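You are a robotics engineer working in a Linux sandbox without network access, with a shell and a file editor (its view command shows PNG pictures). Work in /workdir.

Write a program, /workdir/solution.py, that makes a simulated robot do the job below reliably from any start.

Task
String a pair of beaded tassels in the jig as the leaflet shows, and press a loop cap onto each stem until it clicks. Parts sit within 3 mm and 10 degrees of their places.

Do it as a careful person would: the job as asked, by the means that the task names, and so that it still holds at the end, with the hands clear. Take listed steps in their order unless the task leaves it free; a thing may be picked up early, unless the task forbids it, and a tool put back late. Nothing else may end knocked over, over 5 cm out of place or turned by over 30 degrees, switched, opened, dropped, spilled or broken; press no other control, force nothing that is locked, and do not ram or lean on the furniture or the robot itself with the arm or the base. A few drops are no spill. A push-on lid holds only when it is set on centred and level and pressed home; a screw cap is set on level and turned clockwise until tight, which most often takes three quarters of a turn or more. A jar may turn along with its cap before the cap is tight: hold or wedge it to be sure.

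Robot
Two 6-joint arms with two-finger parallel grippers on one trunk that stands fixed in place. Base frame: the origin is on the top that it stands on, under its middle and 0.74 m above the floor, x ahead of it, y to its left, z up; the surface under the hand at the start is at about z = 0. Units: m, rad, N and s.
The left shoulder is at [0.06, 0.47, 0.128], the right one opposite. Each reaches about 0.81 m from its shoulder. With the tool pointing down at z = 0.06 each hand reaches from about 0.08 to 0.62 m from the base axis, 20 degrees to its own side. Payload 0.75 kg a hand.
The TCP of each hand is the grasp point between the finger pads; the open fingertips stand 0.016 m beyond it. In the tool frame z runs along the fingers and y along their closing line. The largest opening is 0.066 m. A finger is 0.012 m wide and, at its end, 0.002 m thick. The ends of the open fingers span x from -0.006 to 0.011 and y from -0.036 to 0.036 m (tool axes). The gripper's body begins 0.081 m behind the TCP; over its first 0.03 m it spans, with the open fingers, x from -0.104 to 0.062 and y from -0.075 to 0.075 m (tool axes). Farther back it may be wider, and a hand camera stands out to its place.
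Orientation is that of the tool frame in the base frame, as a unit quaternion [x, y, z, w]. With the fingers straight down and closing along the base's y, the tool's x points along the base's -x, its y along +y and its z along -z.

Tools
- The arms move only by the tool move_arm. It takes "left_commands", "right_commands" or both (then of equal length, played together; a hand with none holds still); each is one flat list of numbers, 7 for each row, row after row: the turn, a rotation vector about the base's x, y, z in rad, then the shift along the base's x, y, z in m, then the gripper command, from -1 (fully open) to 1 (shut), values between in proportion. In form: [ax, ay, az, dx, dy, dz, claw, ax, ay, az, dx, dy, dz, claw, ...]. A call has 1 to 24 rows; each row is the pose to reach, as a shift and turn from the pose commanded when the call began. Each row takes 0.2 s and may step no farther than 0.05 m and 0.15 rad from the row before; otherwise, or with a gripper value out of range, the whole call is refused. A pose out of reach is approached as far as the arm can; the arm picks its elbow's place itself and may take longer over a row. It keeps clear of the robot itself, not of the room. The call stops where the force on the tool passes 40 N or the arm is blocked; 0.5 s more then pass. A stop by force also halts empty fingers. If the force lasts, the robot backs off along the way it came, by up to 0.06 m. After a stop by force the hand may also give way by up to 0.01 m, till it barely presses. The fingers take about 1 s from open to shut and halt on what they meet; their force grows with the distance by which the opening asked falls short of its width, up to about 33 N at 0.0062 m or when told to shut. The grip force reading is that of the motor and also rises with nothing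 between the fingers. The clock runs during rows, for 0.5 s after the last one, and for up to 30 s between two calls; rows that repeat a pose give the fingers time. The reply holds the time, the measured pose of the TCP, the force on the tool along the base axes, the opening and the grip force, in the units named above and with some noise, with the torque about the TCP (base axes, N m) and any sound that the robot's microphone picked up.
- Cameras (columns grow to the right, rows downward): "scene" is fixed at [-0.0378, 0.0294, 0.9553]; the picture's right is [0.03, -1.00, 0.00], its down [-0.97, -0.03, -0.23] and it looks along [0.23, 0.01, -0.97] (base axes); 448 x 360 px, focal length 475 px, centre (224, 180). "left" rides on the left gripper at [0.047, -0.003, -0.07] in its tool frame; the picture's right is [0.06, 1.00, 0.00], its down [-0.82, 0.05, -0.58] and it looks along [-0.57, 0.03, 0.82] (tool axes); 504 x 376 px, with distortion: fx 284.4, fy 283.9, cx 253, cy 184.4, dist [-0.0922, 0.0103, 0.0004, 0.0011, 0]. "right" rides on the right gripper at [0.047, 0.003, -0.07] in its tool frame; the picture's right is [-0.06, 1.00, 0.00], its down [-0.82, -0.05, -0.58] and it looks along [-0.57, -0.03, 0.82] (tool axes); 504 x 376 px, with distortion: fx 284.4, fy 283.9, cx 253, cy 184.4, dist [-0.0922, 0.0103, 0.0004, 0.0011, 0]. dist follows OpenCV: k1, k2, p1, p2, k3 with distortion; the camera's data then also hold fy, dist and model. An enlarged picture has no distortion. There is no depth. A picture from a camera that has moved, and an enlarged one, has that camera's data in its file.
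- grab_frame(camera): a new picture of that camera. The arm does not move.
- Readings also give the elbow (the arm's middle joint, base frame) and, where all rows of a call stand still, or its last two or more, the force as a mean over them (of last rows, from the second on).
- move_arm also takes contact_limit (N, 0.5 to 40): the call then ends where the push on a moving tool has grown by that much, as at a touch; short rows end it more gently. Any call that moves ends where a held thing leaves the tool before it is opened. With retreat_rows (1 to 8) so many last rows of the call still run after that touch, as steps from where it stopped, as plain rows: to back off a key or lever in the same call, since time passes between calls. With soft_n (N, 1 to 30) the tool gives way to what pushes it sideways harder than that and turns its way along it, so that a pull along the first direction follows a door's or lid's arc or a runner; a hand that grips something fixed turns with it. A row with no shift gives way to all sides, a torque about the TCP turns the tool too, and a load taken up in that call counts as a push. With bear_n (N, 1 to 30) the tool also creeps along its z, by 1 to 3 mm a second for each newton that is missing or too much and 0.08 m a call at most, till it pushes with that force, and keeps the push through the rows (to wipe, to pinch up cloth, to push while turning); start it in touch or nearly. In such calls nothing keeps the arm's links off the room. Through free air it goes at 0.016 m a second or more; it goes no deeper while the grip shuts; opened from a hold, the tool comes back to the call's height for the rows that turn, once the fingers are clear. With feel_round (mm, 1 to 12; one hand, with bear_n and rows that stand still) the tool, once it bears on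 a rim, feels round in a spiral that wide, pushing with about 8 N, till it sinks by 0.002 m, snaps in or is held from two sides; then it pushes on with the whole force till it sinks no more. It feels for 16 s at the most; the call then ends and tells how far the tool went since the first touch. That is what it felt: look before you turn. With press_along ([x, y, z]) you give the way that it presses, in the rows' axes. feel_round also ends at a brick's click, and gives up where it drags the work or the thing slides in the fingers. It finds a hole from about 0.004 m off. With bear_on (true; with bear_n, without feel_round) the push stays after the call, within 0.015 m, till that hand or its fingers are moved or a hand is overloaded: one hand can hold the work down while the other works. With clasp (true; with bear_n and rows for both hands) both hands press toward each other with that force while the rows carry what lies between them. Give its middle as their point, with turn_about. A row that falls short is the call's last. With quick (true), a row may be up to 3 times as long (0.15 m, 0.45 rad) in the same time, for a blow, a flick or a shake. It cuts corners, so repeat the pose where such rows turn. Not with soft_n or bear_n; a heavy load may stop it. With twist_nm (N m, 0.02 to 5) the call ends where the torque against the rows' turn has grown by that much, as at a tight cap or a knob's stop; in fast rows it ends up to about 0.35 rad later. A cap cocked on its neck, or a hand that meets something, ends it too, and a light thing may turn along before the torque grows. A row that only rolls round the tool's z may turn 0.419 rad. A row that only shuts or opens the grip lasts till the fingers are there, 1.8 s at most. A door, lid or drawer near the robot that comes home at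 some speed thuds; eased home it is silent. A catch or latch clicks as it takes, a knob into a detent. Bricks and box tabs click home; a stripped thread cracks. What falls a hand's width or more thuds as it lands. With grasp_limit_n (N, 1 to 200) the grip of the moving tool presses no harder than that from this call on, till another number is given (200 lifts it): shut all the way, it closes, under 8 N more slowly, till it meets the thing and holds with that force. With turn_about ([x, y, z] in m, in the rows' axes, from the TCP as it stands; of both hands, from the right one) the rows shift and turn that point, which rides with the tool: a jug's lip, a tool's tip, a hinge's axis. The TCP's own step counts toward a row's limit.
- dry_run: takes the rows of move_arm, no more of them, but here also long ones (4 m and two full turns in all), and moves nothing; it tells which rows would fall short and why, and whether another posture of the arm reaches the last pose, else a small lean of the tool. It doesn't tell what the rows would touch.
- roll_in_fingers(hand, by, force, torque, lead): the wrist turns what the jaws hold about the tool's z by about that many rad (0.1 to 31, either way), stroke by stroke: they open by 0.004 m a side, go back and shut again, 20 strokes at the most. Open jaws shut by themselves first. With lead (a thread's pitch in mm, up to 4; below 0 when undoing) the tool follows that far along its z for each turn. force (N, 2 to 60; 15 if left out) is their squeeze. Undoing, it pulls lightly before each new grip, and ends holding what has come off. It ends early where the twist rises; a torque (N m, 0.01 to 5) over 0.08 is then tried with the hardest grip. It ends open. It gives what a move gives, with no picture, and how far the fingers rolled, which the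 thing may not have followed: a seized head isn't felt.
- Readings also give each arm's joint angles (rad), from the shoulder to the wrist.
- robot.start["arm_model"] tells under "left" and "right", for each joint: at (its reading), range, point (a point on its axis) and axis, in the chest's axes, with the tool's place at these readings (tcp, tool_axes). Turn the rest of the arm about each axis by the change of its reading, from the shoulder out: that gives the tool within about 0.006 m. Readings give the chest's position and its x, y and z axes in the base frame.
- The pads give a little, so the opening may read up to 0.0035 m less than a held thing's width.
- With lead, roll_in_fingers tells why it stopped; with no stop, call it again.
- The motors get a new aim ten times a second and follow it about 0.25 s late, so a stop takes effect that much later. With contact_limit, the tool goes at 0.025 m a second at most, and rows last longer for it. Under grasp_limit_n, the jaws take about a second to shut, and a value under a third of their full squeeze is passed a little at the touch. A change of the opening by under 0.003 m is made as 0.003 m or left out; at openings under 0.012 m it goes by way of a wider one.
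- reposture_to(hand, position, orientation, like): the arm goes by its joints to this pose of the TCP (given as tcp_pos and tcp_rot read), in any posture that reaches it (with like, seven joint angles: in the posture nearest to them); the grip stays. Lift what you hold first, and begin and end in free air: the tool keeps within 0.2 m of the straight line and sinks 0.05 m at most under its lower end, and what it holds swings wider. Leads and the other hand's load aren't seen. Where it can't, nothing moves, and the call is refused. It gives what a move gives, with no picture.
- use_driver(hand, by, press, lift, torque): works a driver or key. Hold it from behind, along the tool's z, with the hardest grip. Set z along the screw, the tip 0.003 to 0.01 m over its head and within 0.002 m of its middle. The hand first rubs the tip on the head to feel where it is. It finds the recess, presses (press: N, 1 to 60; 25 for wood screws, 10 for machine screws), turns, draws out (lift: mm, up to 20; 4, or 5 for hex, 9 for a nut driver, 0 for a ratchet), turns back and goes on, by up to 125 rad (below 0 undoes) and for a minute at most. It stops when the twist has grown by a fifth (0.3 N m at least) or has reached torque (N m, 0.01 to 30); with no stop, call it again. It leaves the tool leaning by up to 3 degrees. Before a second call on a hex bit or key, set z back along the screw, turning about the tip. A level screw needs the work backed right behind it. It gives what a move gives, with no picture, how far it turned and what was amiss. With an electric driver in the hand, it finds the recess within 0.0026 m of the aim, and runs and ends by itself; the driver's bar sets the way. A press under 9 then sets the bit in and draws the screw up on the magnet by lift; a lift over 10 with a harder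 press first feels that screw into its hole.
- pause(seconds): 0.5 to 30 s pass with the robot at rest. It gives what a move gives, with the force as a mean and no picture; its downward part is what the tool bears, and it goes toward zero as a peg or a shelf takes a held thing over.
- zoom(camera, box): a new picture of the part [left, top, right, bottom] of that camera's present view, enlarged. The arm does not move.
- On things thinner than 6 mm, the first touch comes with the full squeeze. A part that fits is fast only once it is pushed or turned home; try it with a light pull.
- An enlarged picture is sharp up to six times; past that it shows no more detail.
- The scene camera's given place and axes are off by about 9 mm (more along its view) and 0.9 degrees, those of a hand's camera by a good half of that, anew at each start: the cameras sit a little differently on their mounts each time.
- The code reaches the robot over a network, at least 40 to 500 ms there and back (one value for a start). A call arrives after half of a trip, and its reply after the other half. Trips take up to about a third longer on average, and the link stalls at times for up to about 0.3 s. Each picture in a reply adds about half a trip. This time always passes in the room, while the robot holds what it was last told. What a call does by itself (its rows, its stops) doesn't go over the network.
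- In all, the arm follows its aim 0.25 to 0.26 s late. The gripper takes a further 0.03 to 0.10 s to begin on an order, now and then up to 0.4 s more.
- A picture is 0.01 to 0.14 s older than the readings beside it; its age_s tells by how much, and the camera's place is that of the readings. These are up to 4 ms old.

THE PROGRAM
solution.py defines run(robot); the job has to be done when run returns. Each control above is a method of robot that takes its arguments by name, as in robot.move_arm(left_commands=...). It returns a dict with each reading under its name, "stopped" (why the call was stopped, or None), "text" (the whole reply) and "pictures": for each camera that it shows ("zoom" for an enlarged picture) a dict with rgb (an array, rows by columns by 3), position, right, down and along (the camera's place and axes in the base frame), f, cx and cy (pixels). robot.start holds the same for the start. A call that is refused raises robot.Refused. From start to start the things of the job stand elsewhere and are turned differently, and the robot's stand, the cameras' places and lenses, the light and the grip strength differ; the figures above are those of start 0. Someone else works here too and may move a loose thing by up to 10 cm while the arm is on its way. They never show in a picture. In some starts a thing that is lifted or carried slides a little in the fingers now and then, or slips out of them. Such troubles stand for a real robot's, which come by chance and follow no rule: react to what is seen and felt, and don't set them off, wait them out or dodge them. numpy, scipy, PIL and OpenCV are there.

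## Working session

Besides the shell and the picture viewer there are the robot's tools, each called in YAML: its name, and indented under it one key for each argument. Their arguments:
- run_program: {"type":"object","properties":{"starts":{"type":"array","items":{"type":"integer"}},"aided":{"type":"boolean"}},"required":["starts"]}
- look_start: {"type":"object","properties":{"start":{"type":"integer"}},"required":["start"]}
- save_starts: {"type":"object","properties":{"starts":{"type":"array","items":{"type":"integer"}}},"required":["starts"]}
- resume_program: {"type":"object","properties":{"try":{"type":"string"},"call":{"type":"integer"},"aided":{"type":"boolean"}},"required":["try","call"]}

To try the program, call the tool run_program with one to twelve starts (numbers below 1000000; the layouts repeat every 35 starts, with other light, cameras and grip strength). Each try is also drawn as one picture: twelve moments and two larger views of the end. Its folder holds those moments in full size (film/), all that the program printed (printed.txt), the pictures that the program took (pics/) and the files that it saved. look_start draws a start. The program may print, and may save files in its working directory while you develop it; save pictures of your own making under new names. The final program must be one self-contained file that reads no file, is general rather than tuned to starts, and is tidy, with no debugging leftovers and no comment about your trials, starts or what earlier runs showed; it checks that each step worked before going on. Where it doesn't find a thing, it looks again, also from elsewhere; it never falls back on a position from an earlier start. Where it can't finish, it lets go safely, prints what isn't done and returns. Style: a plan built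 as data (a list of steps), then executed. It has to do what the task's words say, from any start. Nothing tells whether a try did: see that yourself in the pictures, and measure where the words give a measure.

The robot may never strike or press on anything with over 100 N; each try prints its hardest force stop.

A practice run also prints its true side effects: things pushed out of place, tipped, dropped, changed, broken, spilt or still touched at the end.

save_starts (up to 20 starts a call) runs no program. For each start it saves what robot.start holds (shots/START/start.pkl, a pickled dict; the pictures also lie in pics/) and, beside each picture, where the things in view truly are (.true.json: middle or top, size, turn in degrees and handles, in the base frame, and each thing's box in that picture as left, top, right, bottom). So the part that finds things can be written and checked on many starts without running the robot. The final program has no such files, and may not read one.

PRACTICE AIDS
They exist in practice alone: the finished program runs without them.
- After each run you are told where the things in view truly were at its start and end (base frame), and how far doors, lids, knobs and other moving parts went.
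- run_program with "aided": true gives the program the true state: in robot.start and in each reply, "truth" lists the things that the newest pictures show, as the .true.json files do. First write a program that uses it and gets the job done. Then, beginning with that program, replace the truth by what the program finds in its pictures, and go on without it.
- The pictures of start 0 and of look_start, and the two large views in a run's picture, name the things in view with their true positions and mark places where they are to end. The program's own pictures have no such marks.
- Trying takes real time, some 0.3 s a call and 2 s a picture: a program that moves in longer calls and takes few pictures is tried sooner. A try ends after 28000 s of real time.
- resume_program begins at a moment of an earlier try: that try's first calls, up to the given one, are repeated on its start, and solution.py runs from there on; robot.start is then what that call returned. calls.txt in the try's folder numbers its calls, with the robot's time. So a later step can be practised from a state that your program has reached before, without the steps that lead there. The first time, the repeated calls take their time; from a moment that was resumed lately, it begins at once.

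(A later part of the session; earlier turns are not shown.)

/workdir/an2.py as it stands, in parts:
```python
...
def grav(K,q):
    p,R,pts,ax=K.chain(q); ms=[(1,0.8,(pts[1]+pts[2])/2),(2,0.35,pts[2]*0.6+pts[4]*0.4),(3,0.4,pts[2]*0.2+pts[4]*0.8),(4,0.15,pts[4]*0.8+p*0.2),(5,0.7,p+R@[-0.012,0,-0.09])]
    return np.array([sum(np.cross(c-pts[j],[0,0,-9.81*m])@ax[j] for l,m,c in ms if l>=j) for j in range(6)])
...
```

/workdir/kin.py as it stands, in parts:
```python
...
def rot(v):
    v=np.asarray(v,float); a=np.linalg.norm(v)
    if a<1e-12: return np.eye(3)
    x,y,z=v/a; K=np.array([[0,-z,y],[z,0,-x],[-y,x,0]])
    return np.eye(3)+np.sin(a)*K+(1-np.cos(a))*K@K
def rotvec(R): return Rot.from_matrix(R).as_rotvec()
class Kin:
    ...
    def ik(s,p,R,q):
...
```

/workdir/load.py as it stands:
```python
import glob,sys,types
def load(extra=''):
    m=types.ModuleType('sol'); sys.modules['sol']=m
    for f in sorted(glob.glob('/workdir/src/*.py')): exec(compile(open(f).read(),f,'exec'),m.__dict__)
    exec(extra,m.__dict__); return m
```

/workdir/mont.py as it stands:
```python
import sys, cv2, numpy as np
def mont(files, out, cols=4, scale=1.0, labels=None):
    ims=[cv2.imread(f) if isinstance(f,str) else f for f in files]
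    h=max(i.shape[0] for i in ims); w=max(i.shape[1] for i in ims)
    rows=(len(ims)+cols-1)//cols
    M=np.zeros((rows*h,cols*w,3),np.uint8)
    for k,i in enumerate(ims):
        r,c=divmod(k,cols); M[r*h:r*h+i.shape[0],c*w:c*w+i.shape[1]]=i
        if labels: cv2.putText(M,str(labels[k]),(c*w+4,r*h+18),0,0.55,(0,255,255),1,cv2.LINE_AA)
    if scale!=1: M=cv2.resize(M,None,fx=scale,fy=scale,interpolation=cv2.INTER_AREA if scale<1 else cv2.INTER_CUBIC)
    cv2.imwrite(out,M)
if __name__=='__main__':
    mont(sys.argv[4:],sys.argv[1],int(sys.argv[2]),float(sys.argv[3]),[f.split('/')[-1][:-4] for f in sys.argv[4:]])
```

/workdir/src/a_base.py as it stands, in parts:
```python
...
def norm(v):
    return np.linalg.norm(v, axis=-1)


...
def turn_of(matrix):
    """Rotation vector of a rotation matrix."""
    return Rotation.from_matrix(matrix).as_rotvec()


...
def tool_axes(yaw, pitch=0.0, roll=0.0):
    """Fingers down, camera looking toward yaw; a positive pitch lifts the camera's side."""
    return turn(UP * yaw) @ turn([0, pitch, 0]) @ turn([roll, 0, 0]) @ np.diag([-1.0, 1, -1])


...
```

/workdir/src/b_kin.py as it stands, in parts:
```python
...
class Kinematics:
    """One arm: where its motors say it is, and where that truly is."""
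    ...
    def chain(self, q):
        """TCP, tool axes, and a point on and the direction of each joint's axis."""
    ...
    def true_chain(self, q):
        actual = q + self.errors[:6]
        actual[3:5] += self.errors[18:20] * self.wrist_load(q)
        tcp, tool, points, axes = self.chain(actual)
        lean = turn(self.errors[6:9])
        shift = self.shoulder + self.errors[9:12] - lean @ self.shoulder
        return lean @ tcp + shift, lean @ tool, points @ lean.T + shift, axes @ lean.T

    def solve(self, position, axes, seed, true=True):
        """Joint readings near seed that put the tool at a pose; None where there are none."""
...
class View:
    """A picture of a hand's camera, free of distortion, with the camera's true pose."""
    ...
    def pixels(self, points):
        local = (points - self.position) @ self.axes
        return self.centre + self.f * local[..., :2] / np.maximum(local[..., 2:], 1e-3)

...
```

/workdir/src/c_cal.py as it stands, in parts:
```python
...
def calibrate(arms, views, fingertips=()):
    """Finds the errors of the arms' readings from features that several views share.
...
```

```bash
cd /workdir; cat > an3.py <<'E'
import pickle,sys,numpy as np,cv2
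from kin import *
np.set_printoptions(precision=1,suppress=True,linewidth=220)
exec(open('an2.py').read().split('for run in')[0])
np.set_printoptions(precision=1,suppress=True,linewidth=220)
for run in sys.argv[1:]:
  st,L=pickle.load(open(run+'/log.pkl','rb'))
  for hand in('left','right'):
    K=Kin(st,hand); prev=None; D=[]
    for e in L:
        if e[0]!='move' or e[1]!=hand: continue
        r=e[4]; q=K.ik(np.array(r[hand+'_tcp_pos']),Rot.from_quat(r[hand+'_tcp_rot']).as_matrix(),np.array(r[hand+'_joint angles'])[J]); qc=K.ik(e[2],e[3],q)
        if prev is not None:
            d=e[2]-prev[2]; w=rotvec(e[3]@prev[3].T); n=max(np.linalg.norm(d)/.04,np.linalg.norm(w)/.14)
            qb=K.ik(e[2]-d/n,rot(-w/n)@e[3],q); D.append((qc-q,qc-qb,grav(K,q)))
        prev=e
    E,V,G=[np.array(x) for x in zip(*D)]
    for j in range(6):
        ok=abs(V[:,j])>0.012; s=np.sign(V[ok,j]); A=np.c_[np.ones(ok.sum()),G[ok,j],s,s*abs(G[ok,j]),V[ok,j]*10]
        x=np.linalg.solve(A.T@A+1e-3*np.eye(5),A.T@E[ok,j]); 
        print(run[-2:],hand,j,ok.sum(),'e+',(E[ok,j][s>0].mean()*1e3).round(1),(E[ok,j][s>0].std()*1e3).round(1),'e-',(E[ok,j][s<0].mean()*1e3).round(1),(E[ok,j][s<0].std()*1e3).round(1),'fit 1,g,s,s|g|,v',x*1e3,'res',((A@x-E[ok,j]).std()*1e3).round(1),'g',G[:,j].min().round(2),G[:,j].max().round(2))
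E
python3 an3.py runs/006_start0 runs/006_start8
python3 - <<'E'
import pickle,numpy as np,cv2
ims=[]
for r in('runs/006_start0','runs/006_start8'):
    P,_=pickle.load(open('/workdir/'+r+'/cal.pkl','rb'))
    im=np.full((420,900,3),255,np.uint8)
    for x,y,z in P:
        cv2.circle(im,(int(100+x*1200),int(380-z*1200)),1,(0,0,0) if abs(y)<0.3 else (0,0,255),-1)
    for k in range(7): cv2.line(im,(100+120*k,0),(100+120*k,420),(255,200,200))
    for k in range(4): cv2.line(im,(0,380-120*k),(900,380-120*k),(255,200,200))
    ims.append(im)
    ok=(abs(P[:,2])<0.05)&(P[:,0]<0.37)&(abs(P[:,1])<0.36); print(np.histogram(P[ok,2]*1e3,np.arange(-10,50,2))[0])
cv2.imwrite('/workdir/tmp/m.png',np.hstack(ims))
E
```

```text
t0 left 0 32 e+ 10.0 3.9 e- 5.5 7.2 fit 1,g,s,s|g|,v [ 7.6  0.   3.2  0.  -1.9] res 5.8 g 0.0 0.0
t0 left 1 37 e+ -1.3 8.0 e- -12.3 8.8 fit 1,g,s,s|g|,v [ 3.4 -2.6 -6.6  2.7  2.8] res 6.6 g 1.63 7.75
t0 left 2 34 e+ 16.0 6.2 e- 1.8 11.6 fit 1,g,s,s|g|,v [15.9 -1.7 10.  -1.2  2.2] res 9.1 g 3.49 4.25
t0 left 3 31 e+ -4.6 11.4 e- -15.0 7.1 fit 1,g,s,s|g|,v [-9.6  6.   6.6  2.9 -3.1] res 9.9 g -0.36 0.27
t0 left 4 31 e+ -6.7 10.7 e- -19.3 9.8 fit 1,g,s,s|g|,v [-12.7  16.3   2.7  30.9   1.1] res 10.2 g -0.35 0.4
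t0 left 5 34 e+ 3.9 10.6 e- 2.7 7.0 fit 1,g,s,s|g|,v [   4.6 -407.7    4.7   71.9   -4. ] res 7.0 g -0.02 0.02
t0 right 0 26 e+ 9.6 7.3 e- 3.3 6.5 fit 1,g,s,s|g|,v [6.5 0.  2.4 0.  1.7] res 6.9 g 0.0 0.0
t0 right 1 34 e+ -2.4 8.7 e- -11.9 6.4 fit 1,g,s,s|g|,v [ 3.1 -2.2  5.9  0.7 -3.9] res 6.9 g 1.88 7.63
t0 right 2 34 e+ 21.7 6.1 e- 10.3 11.4 fit 1,g,s,s|g|,v [15.5 -0.2 43.2 -8.8 -6.3] res 8.1 g 3.41 4.21
t0 right 3 27 e+ -1.5 10.9 e- -16.6 5.6 fit 1,g,s,s|g|,v [-10.1  15.    0.6  83.9  -2.3] res 7.2 g -0.31 0.15
t0 right 4 32 e+ -16.5 11.6 e- -22.7 9.7 fit 1,g,s,s|g|,v [-19.   -5.6   0.8  31.7  -6. ] res 9.6 g -0.41 0.35
t0 right 5 40 e+ 3.5 9.5 e- 3.6 6.7 fit 1,g,s,s|g|,v [  4.  -89.1  -1.8  48.    0.9] res 8.2 g -0.02 0.02
t8 left 0 32 e+ 8.5 4.5 e- 3.0 6.9 fit 1,g,s,s|g|,v [ 5.7  0.   2.9  0.  -0.3] res 5.9 g 0.0 0.0
t8 left 1 37 e+ -1.4 7.0 e- -15.1 8.1 fit 1,g,s,s|g|,v [ 2.  -2.6 -3.5  2.3  2.7] res 5.9 g 1.71 7.75
t8 left 2 34 e+ 16.4 5.2 e- 1.0 11.0 fit 1,g,s,s|g|,v [43.2 -8.7 25.4 -5.3  4.1] res 7.9 g 3.49 4.25
t8 left 3 31 e+ -1.2 12.4 e- -13.2 6.6 fit 1,g,s,s|g|,v [-6.9  5.9  8.9 -2.2 -5. ] res 10.4 g -0.36 0.27
t8 left 4 31 e+ -4.0 8.5 e- -14.9 7.7 fit 1,g,s,s|g|,v [-9.1 21.6  0.9 34.4  2.5] res 7.8 g -0.35 0.39
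t8 left 5 34 e+ 2.2 10.5 e- 2.9 7.2 fit 1,g,s,s|g|,v [   4.  -429.1   -1.9   58.2    0.5] res 6.9 g -0.02 0.02
t8 right 0 26 e+ 10.5 6.6 e- 5.1 7.2 fit 1,g,s,s|g|,v [7.9 0.  2.  0.  1.7] res 6.9 g 0.0 0.0
t8 right 1 34 e+ 1.4 10.0 e- -8.4 8.8 fit 1,g,s,s|g|,v [ 5.5 -1.8  7.3 -0.1 -0.1] res 9.2 g 1.89 7.62
t8 right 2 34 e+ 23.8 7.5 e- 12.6 11.3 fit 1,g,s,s|g|,v [25.6 -1.9  5.8 -0.2  1. ] res 9.3 g 3.41 4.21
t8 right 3 27 e+ -2.2 12.8 e- -19.6 6.5 fit 1,g,s,s|g|,v [-11.9  24.9   2.7 101.6  -7.9] res 8.5 g -0.31 0.14
t8 right 4 32 e+ -19.4 12.1 e- -28.0 9.5 fit 1,g,s,s|g|,v [-23.    1.2   1.7  21.9  -1.6] res 10.6 g -0.41 0.36
t8 right 5 40 e+ 3.7 9.8 e- 6.3 7.5 fit 1,g,s,s|g|,v [   5.6 -143.3   -1.7   38.5   -0.2] res 8.6 g -0.02 0.02
[  0   1   2   4   8  24  24  39  68 118  96  64  51  49  53  35  18  14
  12   4  24   5   2   2  11  11  18  11   7]
[ 1  1  1  1 11 17 28 45 69 91 82 69 64 71 21 22 25 16 11 13  7  3  3  7
  7 12 14  3  8]
```

View /workdir/tmp/m.png

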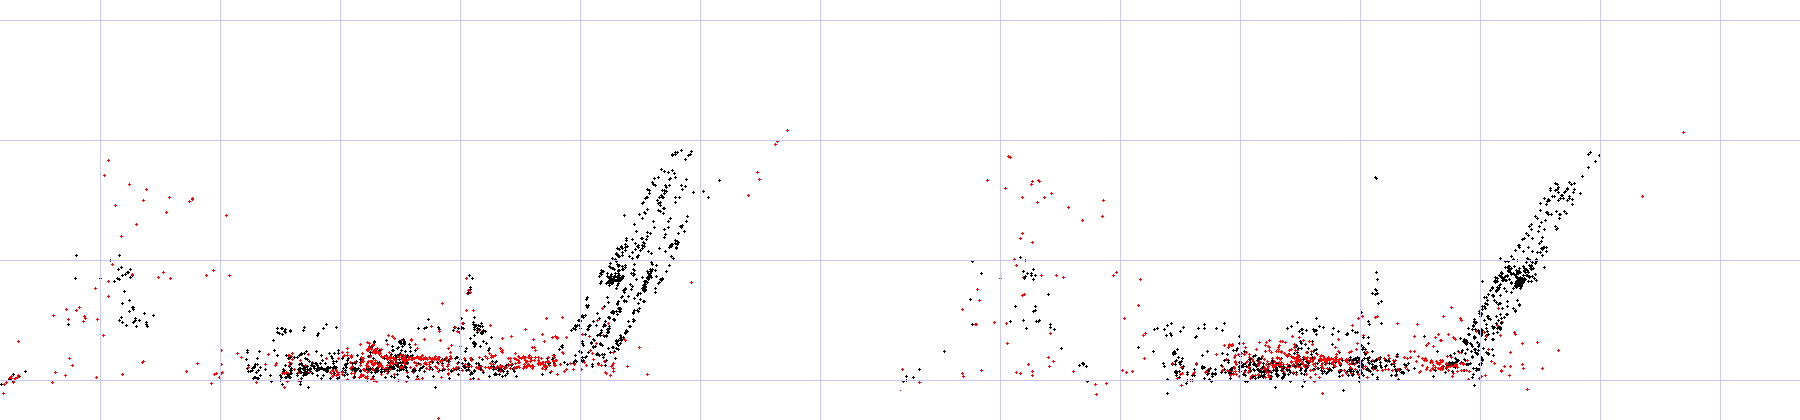

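```bash
cd /workdir; df -h . | tail -1; cat > src/d_arm.py <<'E'


# ---------------------------------------------------------------- arm control

WIDEST = 66 * MM
FRICTION_BAND = np.array([0.012, 0.026, 0.026, 0.03, 0.018, 0.022])


class Arm:
    """Moves one arm by its joints and takes its camera's pictures."""

    def __init__(self, robot, hand):
        self.robot, self.hand = robot, hand
        self.side = 1 if hand == "left" else -1
        self.kinematics = Kinematics(robot.start, hand)
        self.read(robot.start)
        self.aim = self.q.copy()
        self.jaws = WIDEST

    def read(self, reply):
        self.reply = reply
        coarse = np.array(reply[f"{self.hand}_joint angles"])[JOINTS]
        axes = Rotation.from_quat(reply[f"{self.hand}_tcp_rot"]).as_matrix()
        fine = self.kinematics.solve(reply[f"{self.hand}_tcp_pos"], axes, coarse, true=False)
        self.q = coarse if fine is None or np.abs(fine - coarse).max() > 0.03 else fine
        self.opening = reply[f"{self.hand}_opening"]
        self.force = np.array(reply[f"{self.hand}_contact_force"])

    def pose(self):
        return self.kinematics.true_chain(self.q)[:2]

    def paced(self, route, pace=1.0):
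        """Joint angles, row by row, from the present aim through the route's postures."""
        posts = np.array([self.aim, *route])
        cost = [0.0]
        for a, b in zip(posts, posts[1:]):
            poses = [self.kinematics.chain(a + (b - a) * k / 4)[:2] for k in range(5)]
            cost.append(cost[-1] + 1e-6 + 4 * max(
                max(norm(n[0] - p[0]) / 0.046, norm(turn_of(n[1] @ p[1].T)) / 0.14, np.abs(b - a).max() / 0.9)
                for p, n in zip(poses, poses[1:])))
        count = int(np.ceil(cost[-1] / pace + 0.6))
        marks = cost[-1] * np.minimum(np.arange(1, count + 1) / (count - 0.6), 1)
        return list(np.array([np.interp(marks, cost, joint) for joint in posts.T]).T)

    def commands(self, rows):
        position, axes = self.kinematics.chain(self.aim)[:2]
        claw = float(np.clip(1 - 2 * self.jaws / WIDEST, -1, 1))
        poses = [self.kinematics.chain(q)[:2] for q in rows]
        return [float(v) for p, r in poses for v in (*turn_of(r @ axes.T), *(p - position), claw)]

    def play(self, rows, **options):
        return play_together({self: rows}, **options)

    def move(self, route, pace=1.0, **options):
        return self.play(self.paced(route, pace), **options)

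    def set_jaws(self, width, **options):
        self.jaws = width
        return self.play([self.aim], **options)

    def settle(self, goal, onward, tolerance=0.5 * MM, tries=4):
        """Comes to rest at goal, every joint arriving in the sense in which it is to go on."""
        back = np.where(onward >= 0, 1, -1) * FRICTION_BAND
        target = self.kinematics.true_chain(goal)[0]
        for _ in range(tries):
            aim = self.aim + goal - self.q
            self.play(self.paced([aim - back]) + [aim - back * share for share in (1, 0.6, 0.25, 0)])
            if norm(self.pose()[0] - target) < tolerance:
                break

    def look(self, box=None):
        if box is None:
            picture = self.robot.grab_frame(camera=self.hand)["pictures"][self.hand]
        else:
            picture = self.robot.zoom(camera=self.hand, box=[int(v) for v in box])["pictures"]["zoom"]
        return View(picture, self.kinematics, self.q, self.opening)


def play_together(rows, **options):
    """Plays rows of joint angles on one arm or both; returns the last reply."""
    count = max(map(len, rows.values()))
    rows = {arm: list(own) + [own[-1]] * (count - len(own)) for arm, own in rows.items()}
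    for first in range(0, count, 24):
        batch = {arm: own[first:first + 24] for arm, own in rows.items()}
        lists = {f"{arm.hand}_commands": arm.commands(own) for arm, own in batch.items()}
        reply = next(iter(rows)).robot.move_arm(**lists, **options)
        for arm, own in batch.items():
            arm.read(reply)
            arm.aim = arm.q.copy() if reply["stopped"] else np.array(own[-1])
        if reply["stopped"]:
            break
    return reply
E
cat > rec.py <<'E'
"""development only: records calls for replay"""
import pickle,cv2,numpy as np,time
def pack(r):
    r=dict(r)
    if 'pictures' in r: r['pictures']={k:{**v,'rgb':cv2.imencode('.png',v['rgb'],[cv2.IMWRITE_PNG_COMPRESSION,1])[1]} for k,v in r['pictures'].items()}
    return r
def unpack(r):
    r=dict(r)
    if 'pictures' in r: r['pictures']={k:{**v,'rgb':cv2.imdecode(v['rgb'],1)} for k,v in r['pictures'].items()}
    return r
class Rec:
    def __init__(s,robot):
        s._r=robot; s.start=robot.start; s.Refused=robot.Refused; s.f=open('log.pkl','wb'); s.n=0; s.clock=0; s.truth={}; s.put(('start',{},pack(robot.start)))
    def put(s,x): pickle.dump(x,s.f); s.f.flush()
    def __getattr__(s,name):
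        def call(**kw):
            try: r=getattr(s._r,name)(**kw)
            except s.Refused as e:
                s.put((name,kw,{'refused':str(e)})); raise
            s.n+=1; s.clock=r.get('clock',s.clock); s.last=r; s.put((name,kw,pack(r))); return r
        return call
def read(run):
    out=[]; f=open(run+'/log.pkl','rb')
    while True:
        try: out.append(pickle.load(f))
        except Exception: return out
class End(BaseException): pass
class Replay:
    class Refused(Exception): pass
    def __init__(s,run): s.L=read(run); s.start=unpack(s.L[0][2]); s.i=0; s.n=0; s.clock=0
    def __getattr__(s,name):
        def call(**kw):
            s.i+=1
            if s.i>=len(s.L) or s.L[s.i][0]!=name: raise End(f'replay ends at {s.i}: {name}')
            r=s.L[s.i][2]
            if 'refused' in r: raise s.Refused(r['refused'])
            s.n+=1; s.clock=r.get('clock',s.clock); s.last=r; return unpack(r)
        return call
E
cat > exp1.py <<'E'
from load import load
S=load(); from sol import *
np.set_printoptions(precision=2,suppress=True,linewidth=220)
SURVEY=[(0.30,0.30,0.22,20,30,0),(0.20,0.34,0.22,10,10,-15),(0.17,0.18,0.22,-20,-15,10),(0.27,0.17,0.22,-50,25,0),(0.20,0.24,0.21,-70,-25,0),(0.13,0.27,0.22,-100,20,15),(0.25,0.17,0.23,-120,-10,-15),(0.28,0.26,0.22,-160,25,0),(0.24,0.30,0.22,-190,0,15),(0.17,0.22,0.22,-150,30,-15)]
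def ik(a,p,R,seed=None):
    q=a.kinematics.solve(np.array(p),R,a.aim if seed is None else seed); assert q is not None; return q
def survey(A):
    views=[]
    for x,y,z,yaw,pitch,roll in SURVEY:
        play_together({a:a.paced([ik(a,[x,y*a.side,z],tool_axes(yaw*DEG*a.side,pitch*DEG,roll*DEG*a.side))]) for a in A})
        views+=[a.look() for a in A]
    M={a.kinematics:cv2.dilate((np.percentile([v.rgb.max(2) for v in views if v.kinematics is a.kinematics],80,axis=0)<110).astype(np.uint8),np.ones((13,13)))>0 for a in A}
    S.finger_mask=lambda v,m:M[v.kinematics]
    P,ag=calibrate([a.kinematics for a in A],views); print('cal',len(P),ag,[a.kinematics.errors*1e3 for a in A])
    return views,P
def main(robot):
    A=L,R=[Arm(robot,h) for h in HANDS]
    survey(A)
    for a in A:
        a.look([120,100,200,160]); a.look([300,100,380,160])
    for yaw in (-100,-50): play_together({a:a.paced([ik(a,[0.22,0.25*a.side,0.25],tool_axes(yaw*DEG*a.side))]) for a in A})
    # right camera looks level at the left hand
    q=R.aim
    for p in (-20,-40,-55): q=ik(R,[0.23,-0.17,0.26],tool_axes(70*DEG,p*DEG),q)
    R.move([q])
    for yaw,j in((-20,WIDEST),(-110,WIDEST),(-110,0.02),(-110,0.0),(-200,0)):
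        L.jaws=j
        q=L.aim
        L.move([ik(L,[0.29,0.05,0.215],tool_axes(yaw*DEG))]); L.set_jaws(j)
        v=R.look(); u=v.pixels(L.pose()[0]+[0,0,0.03]); R.look([u[0]-80,u[1]-60,u[0]+80,u[1]+60]); L.look([170,100,330,220])
        print('jaws',j,L.opening)
    R.move([ik(R,[0.22,-0.3,0.28],tool_axes(50*DEG))])
    L.move([ik(L,[0.25,0.05,0.22],tool_axes(-110*DEG))])
    for p,pitch in(([0.25,0.03,0.2],0),([0.26,-0.05,0.2],-35),([0.2,0.1,0.2],-15)):
        T=tool_axes(-62*DEG,pitch*DEG); p=np.array(p); g=ik(L,p,T); on=ik(L,p-[0,0,0.02],T,g)-g
        L.move([g]); print('arrive',(L.pose()[0]-p)*1e3,'on',on*1e3)
        for k in range(4):
            L.settle(g,on,tries=1); print('  settle',(L.pose()[0]-p)*1e3,(L.q-g)*1e3,'lag',(L.aim-L.q)*1e3)
        lag=L.aim-g
        for dz in(0.005,0.012,0.02):
            L.move([ik(L,p-[0,0,dz],T,g)+lag],pace=0.08); print('  down',(L.pose()[0]-p)*1e3,L.force)
    T=tool_axes(-62*DEG); L.move([ik(L,[0.14,0.11,0.2],T)]); L.move([ik(L,[0.14,0.11,0.04],T)])
    rows=L.paced([ik(L,[0.14,0.11,0.0],T)],0.1); a0=L.kinematics.chain(L.aim)[0]
    r=L.play(rows,contact_limit=4); print(r['text'].split('left_tcp')[0],r['stopped'],L.pose()[0]*1e3,L.force,len(rows),L.kinematics.chain(L.q)[0]-a0)
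    for k in range(2): L.play([L.aim]); print(L.pose()[0]*1e3,L.force)
    L.move([ik(L,[0.14,0.11,0.05],T)]); print(L.pose()[0]*1e3,L.force)
    print(robot.dry_run(left_commands=[0,0,0,0,0,0.01,0,0,0,0,0.5,-0.3,0,0])['text'])
E
cat > mk.sh <<'E'
cat > /workdir/solution.py <<F
import sys; sys.path.insert(0,'/workdir'); sys.dont_write_bytecode=True
import rec, $1
def run(robot): $1.main(rec.Rec(robot))
F
E
sh mk.sh exp1; python3 -c "
import exp1,pickle
from sol import *
class R: start=pickle.load(open('shots/8/start.pkl','rb'))
a=Arm(R,'left')
for x,y,z,yaw,pitch,roll in exp1.SURVEY:
    q=exp1.ik(a,[x,y,z],tool_axes(yaw*DEG,pitch*DEG,roll*DEG)); print(q,len(a.paced([q])),a.kinematics.chain(q)[2][4]); a.aim=q
"
```

```text
/dev/vda        252G  1.6G   80G   2% /
[0.39 0.01 1.68 0.36 1.84 0.76] 6 [0.39 0.33 0.39]
[ 0.42 -0.6   2.17  0.31  1.57  0.62] 4 [0.22 0.4  0.41]
[ 1.41 -0.16  1.81 -0.31  1.52  1.1 ] 7 [0.11 0.16 0.41]
[0.94 0.32 1.23 0.03 2.03 0.08] 8 [0.32 0.11 0.4 ]
[ 0.94 -0.57  2.21  0.14  1.08 -0.33] 8 [0.17 0.32 0.39]
[ 1.54 -0.33  2.   -0.33  1.75 -0.27] 9 [0.07 0.21 0.4 ]
[ 0.87  0.1   1.47  0.25  1.76 -1.23] 7 [0.31 0.17 0.42]
[ 1.04 -0.26  1.94 -0.44  1.4  -1.69] 9 [0.2  0.23 0.4 ]
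[ 0.56 -0.45  2.06  0.24  1.44 -2.78] 7 [0.25 0.35 0.41]
[ 1.42 -0.03  1.75 -0.38  1.87 -1.16] 11 [0.11 0.13 0.39]
```

run_program:
  starts: [2]

```text
start 2: the program ran to its end; ended at 98 s after 95 calls; force stops 0; side effects: none; picture: runs/007_start2/film.png
truly, at the start (base frame, m): tassel jig middle [0.247, -0.012, 0.021], turned -180.0 degrees; pink tassel middle [0.359, 0.261, 0.09], turned 90.0 degrees; brass bell cap middle [0.303, 0.261, 0.016], turned 90.0 degrees; pink silk ball middle [0.359, 0.205, 0.02], turned 90.0 degrees; stone spacer middle [0.18, 0.253, 0.005], turned 1.0 degrees; green drum bead middle [0.231, 0.097, 0.01], turned -1.0 degrees; stone spacer middle [0.361, 0.164, 0.013], turned -74.0 degrees; pearl bead middle [0.25, 0.246, 0.015], turned -4.0 degrees; pink tassel middle [0.359, -0.281, 0.09], turned 90.0 degrees; brass bell cap middle [0.303, -0.281, 0.016], turned 90.0 degrees; pink silk ball middle [0.343, -0.212, 0.02], turned 172.0 degrees; stone spacer middle [0.242, -0.127, 0.005], turned 135.0 degrees; green drum bead middle [0.232, -0.305, 0.019], turned 10.0 degrees; stone spacer middle [0.213, -0.185, 0.008], turned 8.0 degrees; pearl bead middle [0.308, -0.316, 0.007], turned -17.0 degrees; brass loop cap middle [0.234, 0.176, 0.015], turned 42.0 degrees
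truly, at the end (base frame, m): tassel jig middle [0.247, -0.012, 0.021], turned -180.0 degrees; pink tassel middle [0.359, 0.261, 0.09], turned 90.0 degrees; brass bell cap middle [0.303, 0.261, 0.016], turned 90.0 degrees; pink silk ball middle [0.359, 0.205, 0.02], turned 90.0 degrees; stone spacer middle [0.18, 0.253, 0.005], turned 1.0 degrees; green drum bead middle [0.231, 0.097, 0.01], turned -1.0 degrees; stone spacer middle [0.361, 0.164, 0.013], turned -74.0 degrees; pearl bead middle [0.25, 0.246, 0.015], turned -4.0 degrees; pink tassel middle [0.359, -0.281, 0.09], turned 90.0 degrees; brass bell cap middle [0.303, -0.281, 0.016], turned 90.0 degrees; pink silk ball middle [0.343, -0.212, 0.02], turned 172.0 degrees; stone spacer middle [0.242, -0.127, 0.005], turned 135.0 degrees; green drum bead middle [0.232, -0.305, 0.019], turned 10.0 degrees; stone spacer middle [0.213, -0.185, 0.008], turned 8.0 degrees; pearl bead middle [0.308, -0.316, 0.007], turned -17.0 degrees; brass loop cap middle [0.234, 0.176, 0.015], turned 42.0 degrees
.61   0.01 -69.75   0.07]
  settle [-0.3  -4.13 -9.06] [  5.55  26.37 -12.39  -3.97   1.38   3.64] lag [  2.94 -20.6   11.63 -11.71 -12.64   8.94]
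  settle [-0.34 -0.79 -1.87] [ 0.81  3.53  0.57  1.12 -2.21  0.48] lag [  2.13 -24.13  11.06 -12.83 -10.43   8.46]
  settle [ 0.9   0.21 -0.6 ] [-2.75  3.64 -3.91  2.06  3.84 -4.01] lag [  4.88 -27.77  14.97 -14.89 -14.27  12.47]
  settle [-0.13 -0.29  0.56] [ 1.41 -1.49  0.51 -2.26 -2.04  2.41] lag [  3.46 -26.28  14.46 -12.64 -12.23  10.06]
  down [-0.33 -0.21 -4.32] [  6.7 -16.9   4.3]
  down [  0.07  -0.14 -10.92] [  7.4 -16.3   3.2]
  down [ -0.63   1.03 -18.95] [  6.6 -15.7   3.4]
arrive [ -0.63   0.37 -12.07] on [ -0.13   9.53  52.99  -6.64 -62.1    9.84]
  settle [-1.75  0.57 13.12] [  1.81 -21.19  -3.4    3.26   0.75  -6.19] lag [  4.09   1.87   4.34 -28.78 -12.06  28.05]
  settle [ 1.6  -0.56  3.03] [-4.11 -2.79 -2.31  6.05 -5.45 -0.45] lag [  8.21   4.65   6.65 -34.83  -6.6   28.49]
  settle [-1.4  -0.12 -0.06] [ 4.14 -1.64  3.15 -6.5  -1.82  4.62] lag [  4.07   6.29   3.5  -28.33  -4.79  23.87]
  settle [ 0.18 -0.14 -1.18] [-0.47  3.3  -2.56  1.21  3.24 -2.28] lag [  4.53   2.99   6.05 -29.54  -8.03  26.15]
  down [ 0.04  0.21 -5.41] [ 0.  -2.   3.8]
  down [  0.41   0.17 -12.4 ] [-0.9 -1.5  4.1]
  down [  0.16   0.82 -20.61] [ 0.5 -0.9  3.8]
arrive [ 0.95 -1.46 -1.99] on [ -0.16  10.02  55.75  -1.19 -65.72   2.9 ]
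  settle [-1.99  1.32  7.87] [  0.03 -17.61  -3.75   7.8    7.35  -7.46] lag [  7.29   6.35  11.88 -21.42 -12.08  19.35]
  settle [-0.66 -0.17  0.87] [ 3.66 -0.93 -1.66 -4.12  2.13  3.08] lag [  3.63   7.28  13.54 -17.3  -14.21  16.28]
  settle [-0.84  0.34 -0.8 ] [ 1.29 -4.26  8.36  0.71 -8.35  4.43] lag [  2.35  11.54   5.18 -18.01  -5.86  11.85]
  settle [ 0.6  -0.56  0.33] [-2.86  4.91 -7.69  4.22  7.01 -5.43] lag [  5.21   6.63  12.87 -22.22 -12.87  17.28]
  down [ 0.7   0.01 -4.46] [-1.   0.1  4.3]
  down [  0.39   0.98 -11.36] [-0.5 -0.5  4.7]
  down [  0.57   0.83 -19.66] [-0.7 -0.9  4.2]
clock: 95.2
 stopped in row 10 (left hand): the force on the tool changed by as much as was asked; the commanded pose now lies on the row's line, as far along as the tool got [141.37 110.98  16.24] [ 0.2  1.7 -0.9] 10 [ 0.    0.   -0.02]
[141.27 111.18  16.24] [ 1.2 -4.7  0.8]
[141.27 111.18  16.24] [ 2.1 -5.6 -0.2]
[138.5  114.86  42.78] [ 0.9 -0.9 -6.1]
left hand would fall short: row 2 (row 2: the arm is stretched; short by 0.315 m and 0.0 rad; no clear posture reaches the last pose from here)
```

```bash
cd /workdir; d=$(ls -d runs/* | tail -1); head -c 2600 $d/printed.txt; python3 mont.py tmp/m.png 5 0.8 $(ls $d/pics/*.png | tail -19)
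```

```text
cal 164 [np.int64(1051), np.int64(670)] [array([  6.21,  -8.03,   1.86,  -1.31, -43.23,  18.65,   1.04,   3.39,  -3.98,  -2.66,   1.6 ,  -0.94,  -1.05,   8.81,  -1.11,  -1.16,   3.86,   8.19,  -3.06,  -3.54]), array([-3.79,  1.04,  3.62, 10.95,  1.92, 14.5 ,  1.23, -3.39, -2.43,  2.66, -1.6 ,  0.95, -4.46, -1.2 ,  0.3 , -7.37,  0.71, -0.37, -0.37, -1.71])]
jaws 0.066 0.066
jaws 0.066 0.066
jaws 0.02 0.0205
jaws 0.0 0.0
jaws 0 0.0
arrive [-0.25  2.96  2.56] on [ -0.11  -4.86  74.61   0.01 -69.75   0.07]
  settle [-0.3  -4.13 -9.06] [  5.55  26.37 -12.39  -3.97   1.38   3.64] lag [  2.94 -20.6   11.63 -11.71 -12.64   8.94]
  settle [-0.34 -0.79 -1.87] [ 0.81  3.53  0.57  1.12 -2.21  0.48] lag [  2.13 -24.13  11.06 -12.83 -10.43   8.46]
  settle [ 0.9   0.21 -0.6 ] [-2.75  3.64 -3.91  2.06  3.84 -4.01] lag [  4.88 -27.77  14.97 -14.89 -14.27  12.47]
  settle [-0.13 -0.29  0.56] [ 1.41 -1.49  0.51 -2.26 -2.04  2.41] lag [  3.46 -26.28  14.46 -12.64 -12.23  10.06]
  down [-0.33 -0.21 -4.32] [  6.7 -16.9   4.3]
  down [  0.07  -0.14 -10.92] [  7.4 -16.3   3.2]
  down [ -0.63   1.03 -18.95] [  6.6 -15.7   3.4]
arrive [ -0.63   0.37 -12.07] on [ -0.13   9.53  52.99  -6.64 -62.1    9.84]
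  settle [-1.75  0.57 13.12] [  1.81 -21.19  -3.4    3.26   0.75  -6.19] lag [  4.09   1.87   4.34 -28.78 -12.06  28.05]
  settle [ 1.6  -0.56  3.03] [-4.11 -2.79 -2.31  6.05 -5.45 -0.45] lag [  8.21   4.65   6.65 -34.83  -6.6   28.49]
  settle [-1.4  -0.12 -0.06] [ 4.14 -1.64  3.15 -6.5  -1.82  4.62] lag [  4.07   6.29   3.5  -28.33  -4.79  23.87]
  settle [ 0.18 -0.14 -1.18] [-0.47  3.3  -2.56  1.21  3.24 -2.28] lag [  4.53   2.99   6.05 -29.54  -8.03  26.15]
  down [ 0.04  0.21 -5.41] [ 0.  -2.   3.8]
  down [  0.41   0.17 -12.4 ] [-0.9 -1.5  4.1]
  down [  0.16   0.82 -20.61] [ 0.5 -0.9  3.8]
arrive [ 0.95 -1.46 -1.99] on [ -0.16  10.02  55.75  -1.19 -65.72   2.9 ]
  settle [-1.99  1.32  7.87] [  0.03 -17.61  -3.75   7.8    7.35  -7.46] lag [  7.29   6.35  11.88 -21.42 -12.08  19.35]
  settle [-0.66 -0.17  0.87] [ 3.66 -0.93 -1.66 -4.12  2.13  3.08] lag [  3.63   7.28  13.54 -17.3  -14.21  16.28]
  settle [-0.84  0.34 -0.8 ] [ 1.29 -4.26  8.36  0.71 -8.35  4.43] lag [  2.35  11.54   5.18 -18.01  -5.86  11.85]
  settle [ 0.6  -0.56  0.33] [-2.86  4.91 -7.69  4.22  7.01 -5.43] lag [  5.21   6.63  12.87 -22.22 -12.87  17.28]
  down [ 0.7   0.01 -4.46] [-1.   0.1  4.3]
  down [  0.39   0.98 -11.36] [-0.5 -0.5  4.7]
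  down [  0.57   0.83 -19.66] [-0.7 -0.9  4.2]
clock: 95.2
 stopped in row 10 (left hand): the force on the tool changed by as much as was asked; the commanded pose no
```

View /workdir/tmp/m.png

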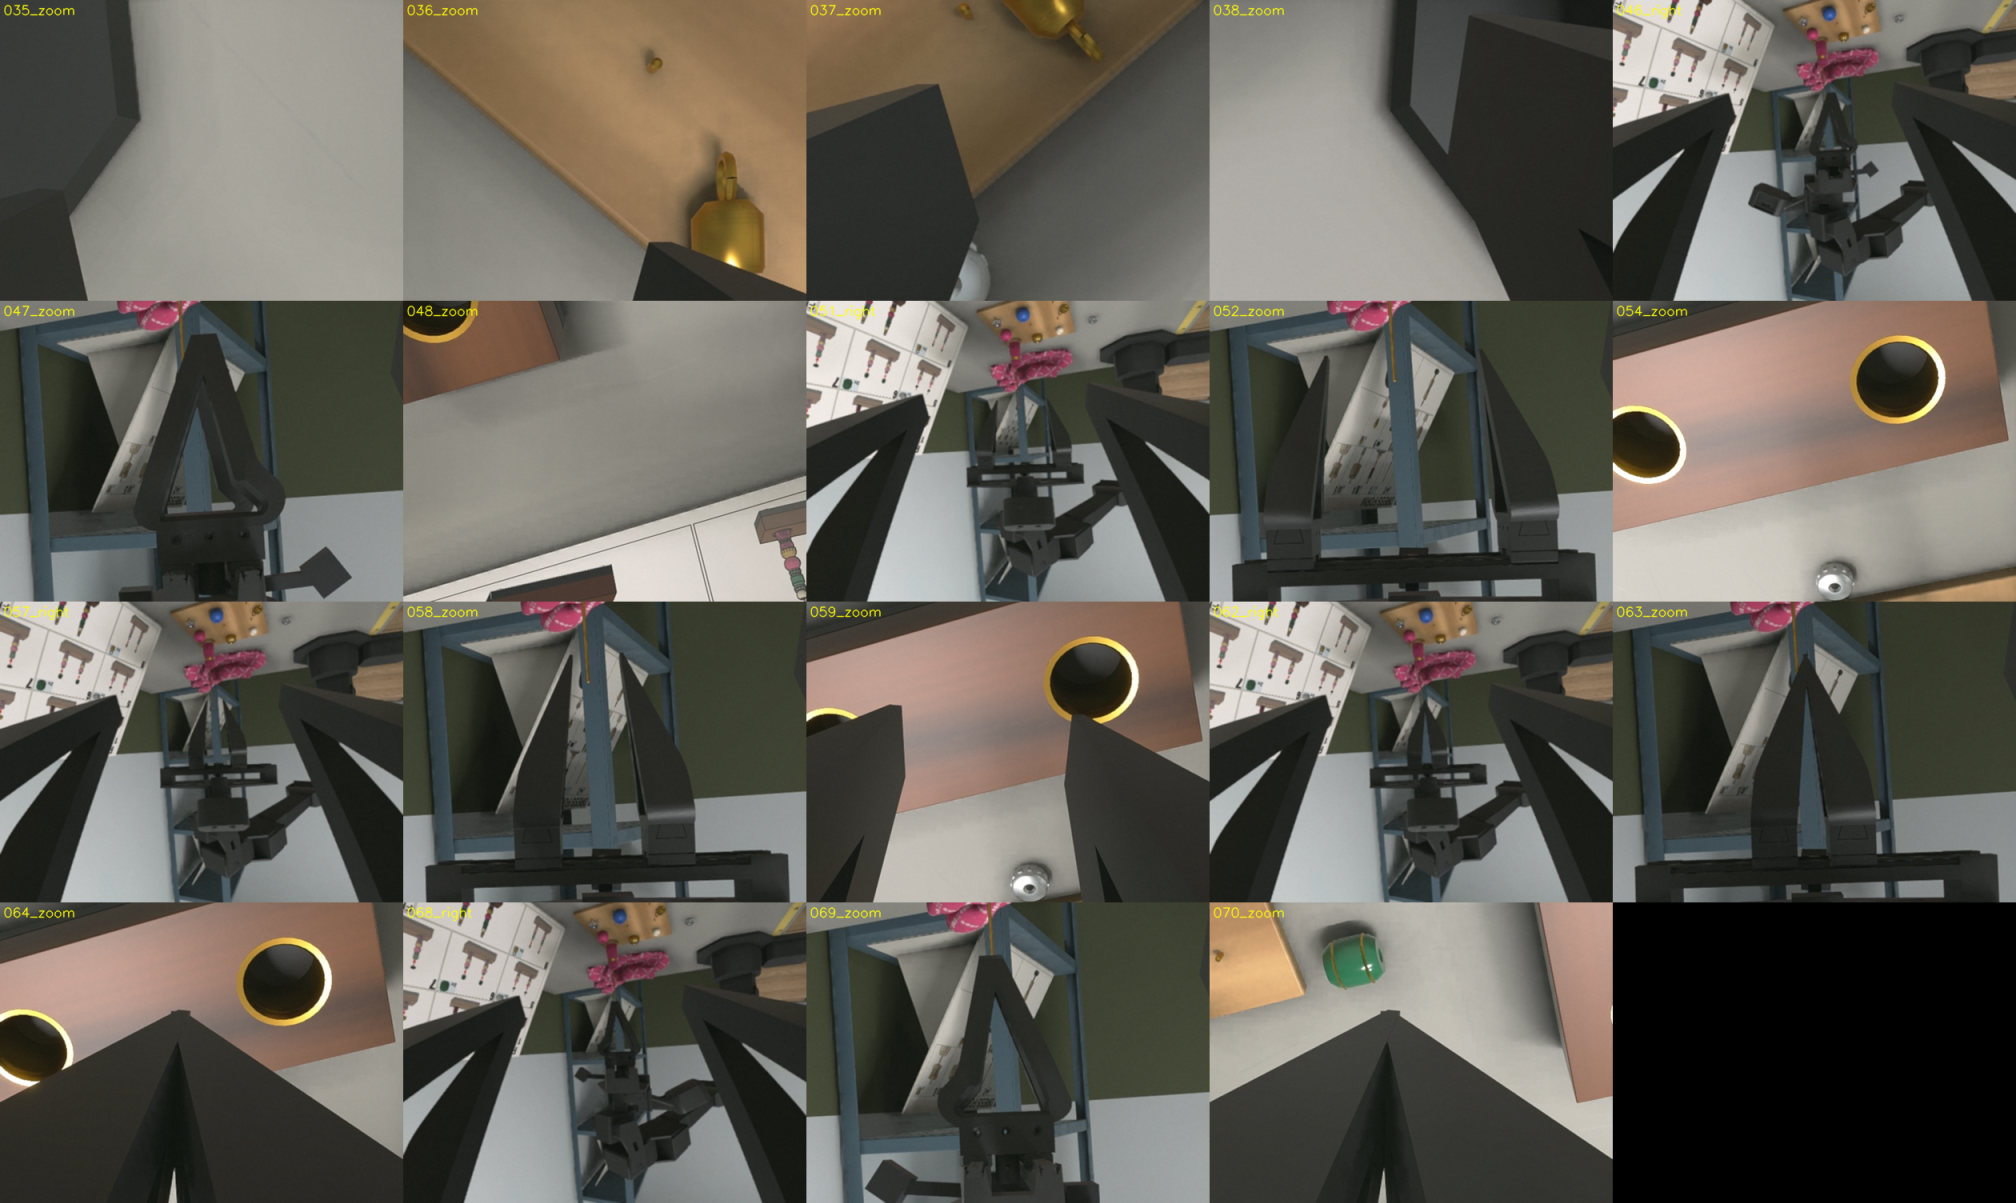

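```bash
cd /workdir; cat > t_grip.py <<'E'
import rec,exp1,sys,io,contextlib
from sol import *
S=exp1.S
views=[]; old=Arm.look
def look(s,box=None):
    v=old(s,box); v.arm=s; v.left=ARMS[0].q.copy(); views.append(v); return v
ARMS=[]; oi=Arm.__init__
def init(s,*a): oi(s,*a); ARMS.append(s)
Arm.look=look; Arm.__init__=init
with contextlib.redirect_stdout(io.StringIO()):
    try: exp1.main(rec.Replay('runs/007_start2'))
    except rec.End as e: pass
def rect(v,plane,off,a=(-120,90),b=(-220,30),s=3):
    p,T=ARMS[0].kinematics.true_chain(v.left)[:2]
    A,B=np.meshgrid(np.arange(a[0],a[1],1/s),np.arange(b[0],b[1],1/s))
    X=np.stack([A,A*0+off,B] if plane=='xz' else [A*0+off,A,B],-1)*MM@T.T+p
    u=v.pixels(X).astype(np.float32); im=cv2.remap(v.rgb,u[...,0],u[...,1],cv2.INTER_CUBIC)[...,::-1]
    im=np.ascontiguousarray((255*(im/255.)**0.55).astype(np.uint8))
    st=20 if s<5 else 10
    for k in range(-220,130,st):
        if a[0]<=k<a[1]: cv2.line(im,(int((k-a[0])*s),0),(int((k-a[0])*s),2000),(0,255,255),1); cv2.putText(im,str(k),(int((k-a[0])*s)+2,12),0,0.35,(0,0,255))
        if b[0]<=k<b[1]: cv2.line(im,(0,int((k-b[0])*s)),(2000,int((k-b[0])*s)),(0,255,255),1); cv2.putText(im,str(k),(0,int((k-b[0])*s)+12),0,0.35,(0,0,255))
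    return im
V=views[24:]
from mont import mont
mont([rect(V[12],'xz',0),rect(V[9],'yz',0,a=(-105,105)),rect(V[0],'xz',0),rect(V[13],'xz',0,(-45,45),(-85,25),7),rect(V[7],'yz',0,(-45,45),(-85,25),7),rect(V[10],'yz',0,(-45,45),(-85,25),7)],'tmp/m.png',3)
E
python3 t_grip.py
```

```text
(no output)
```

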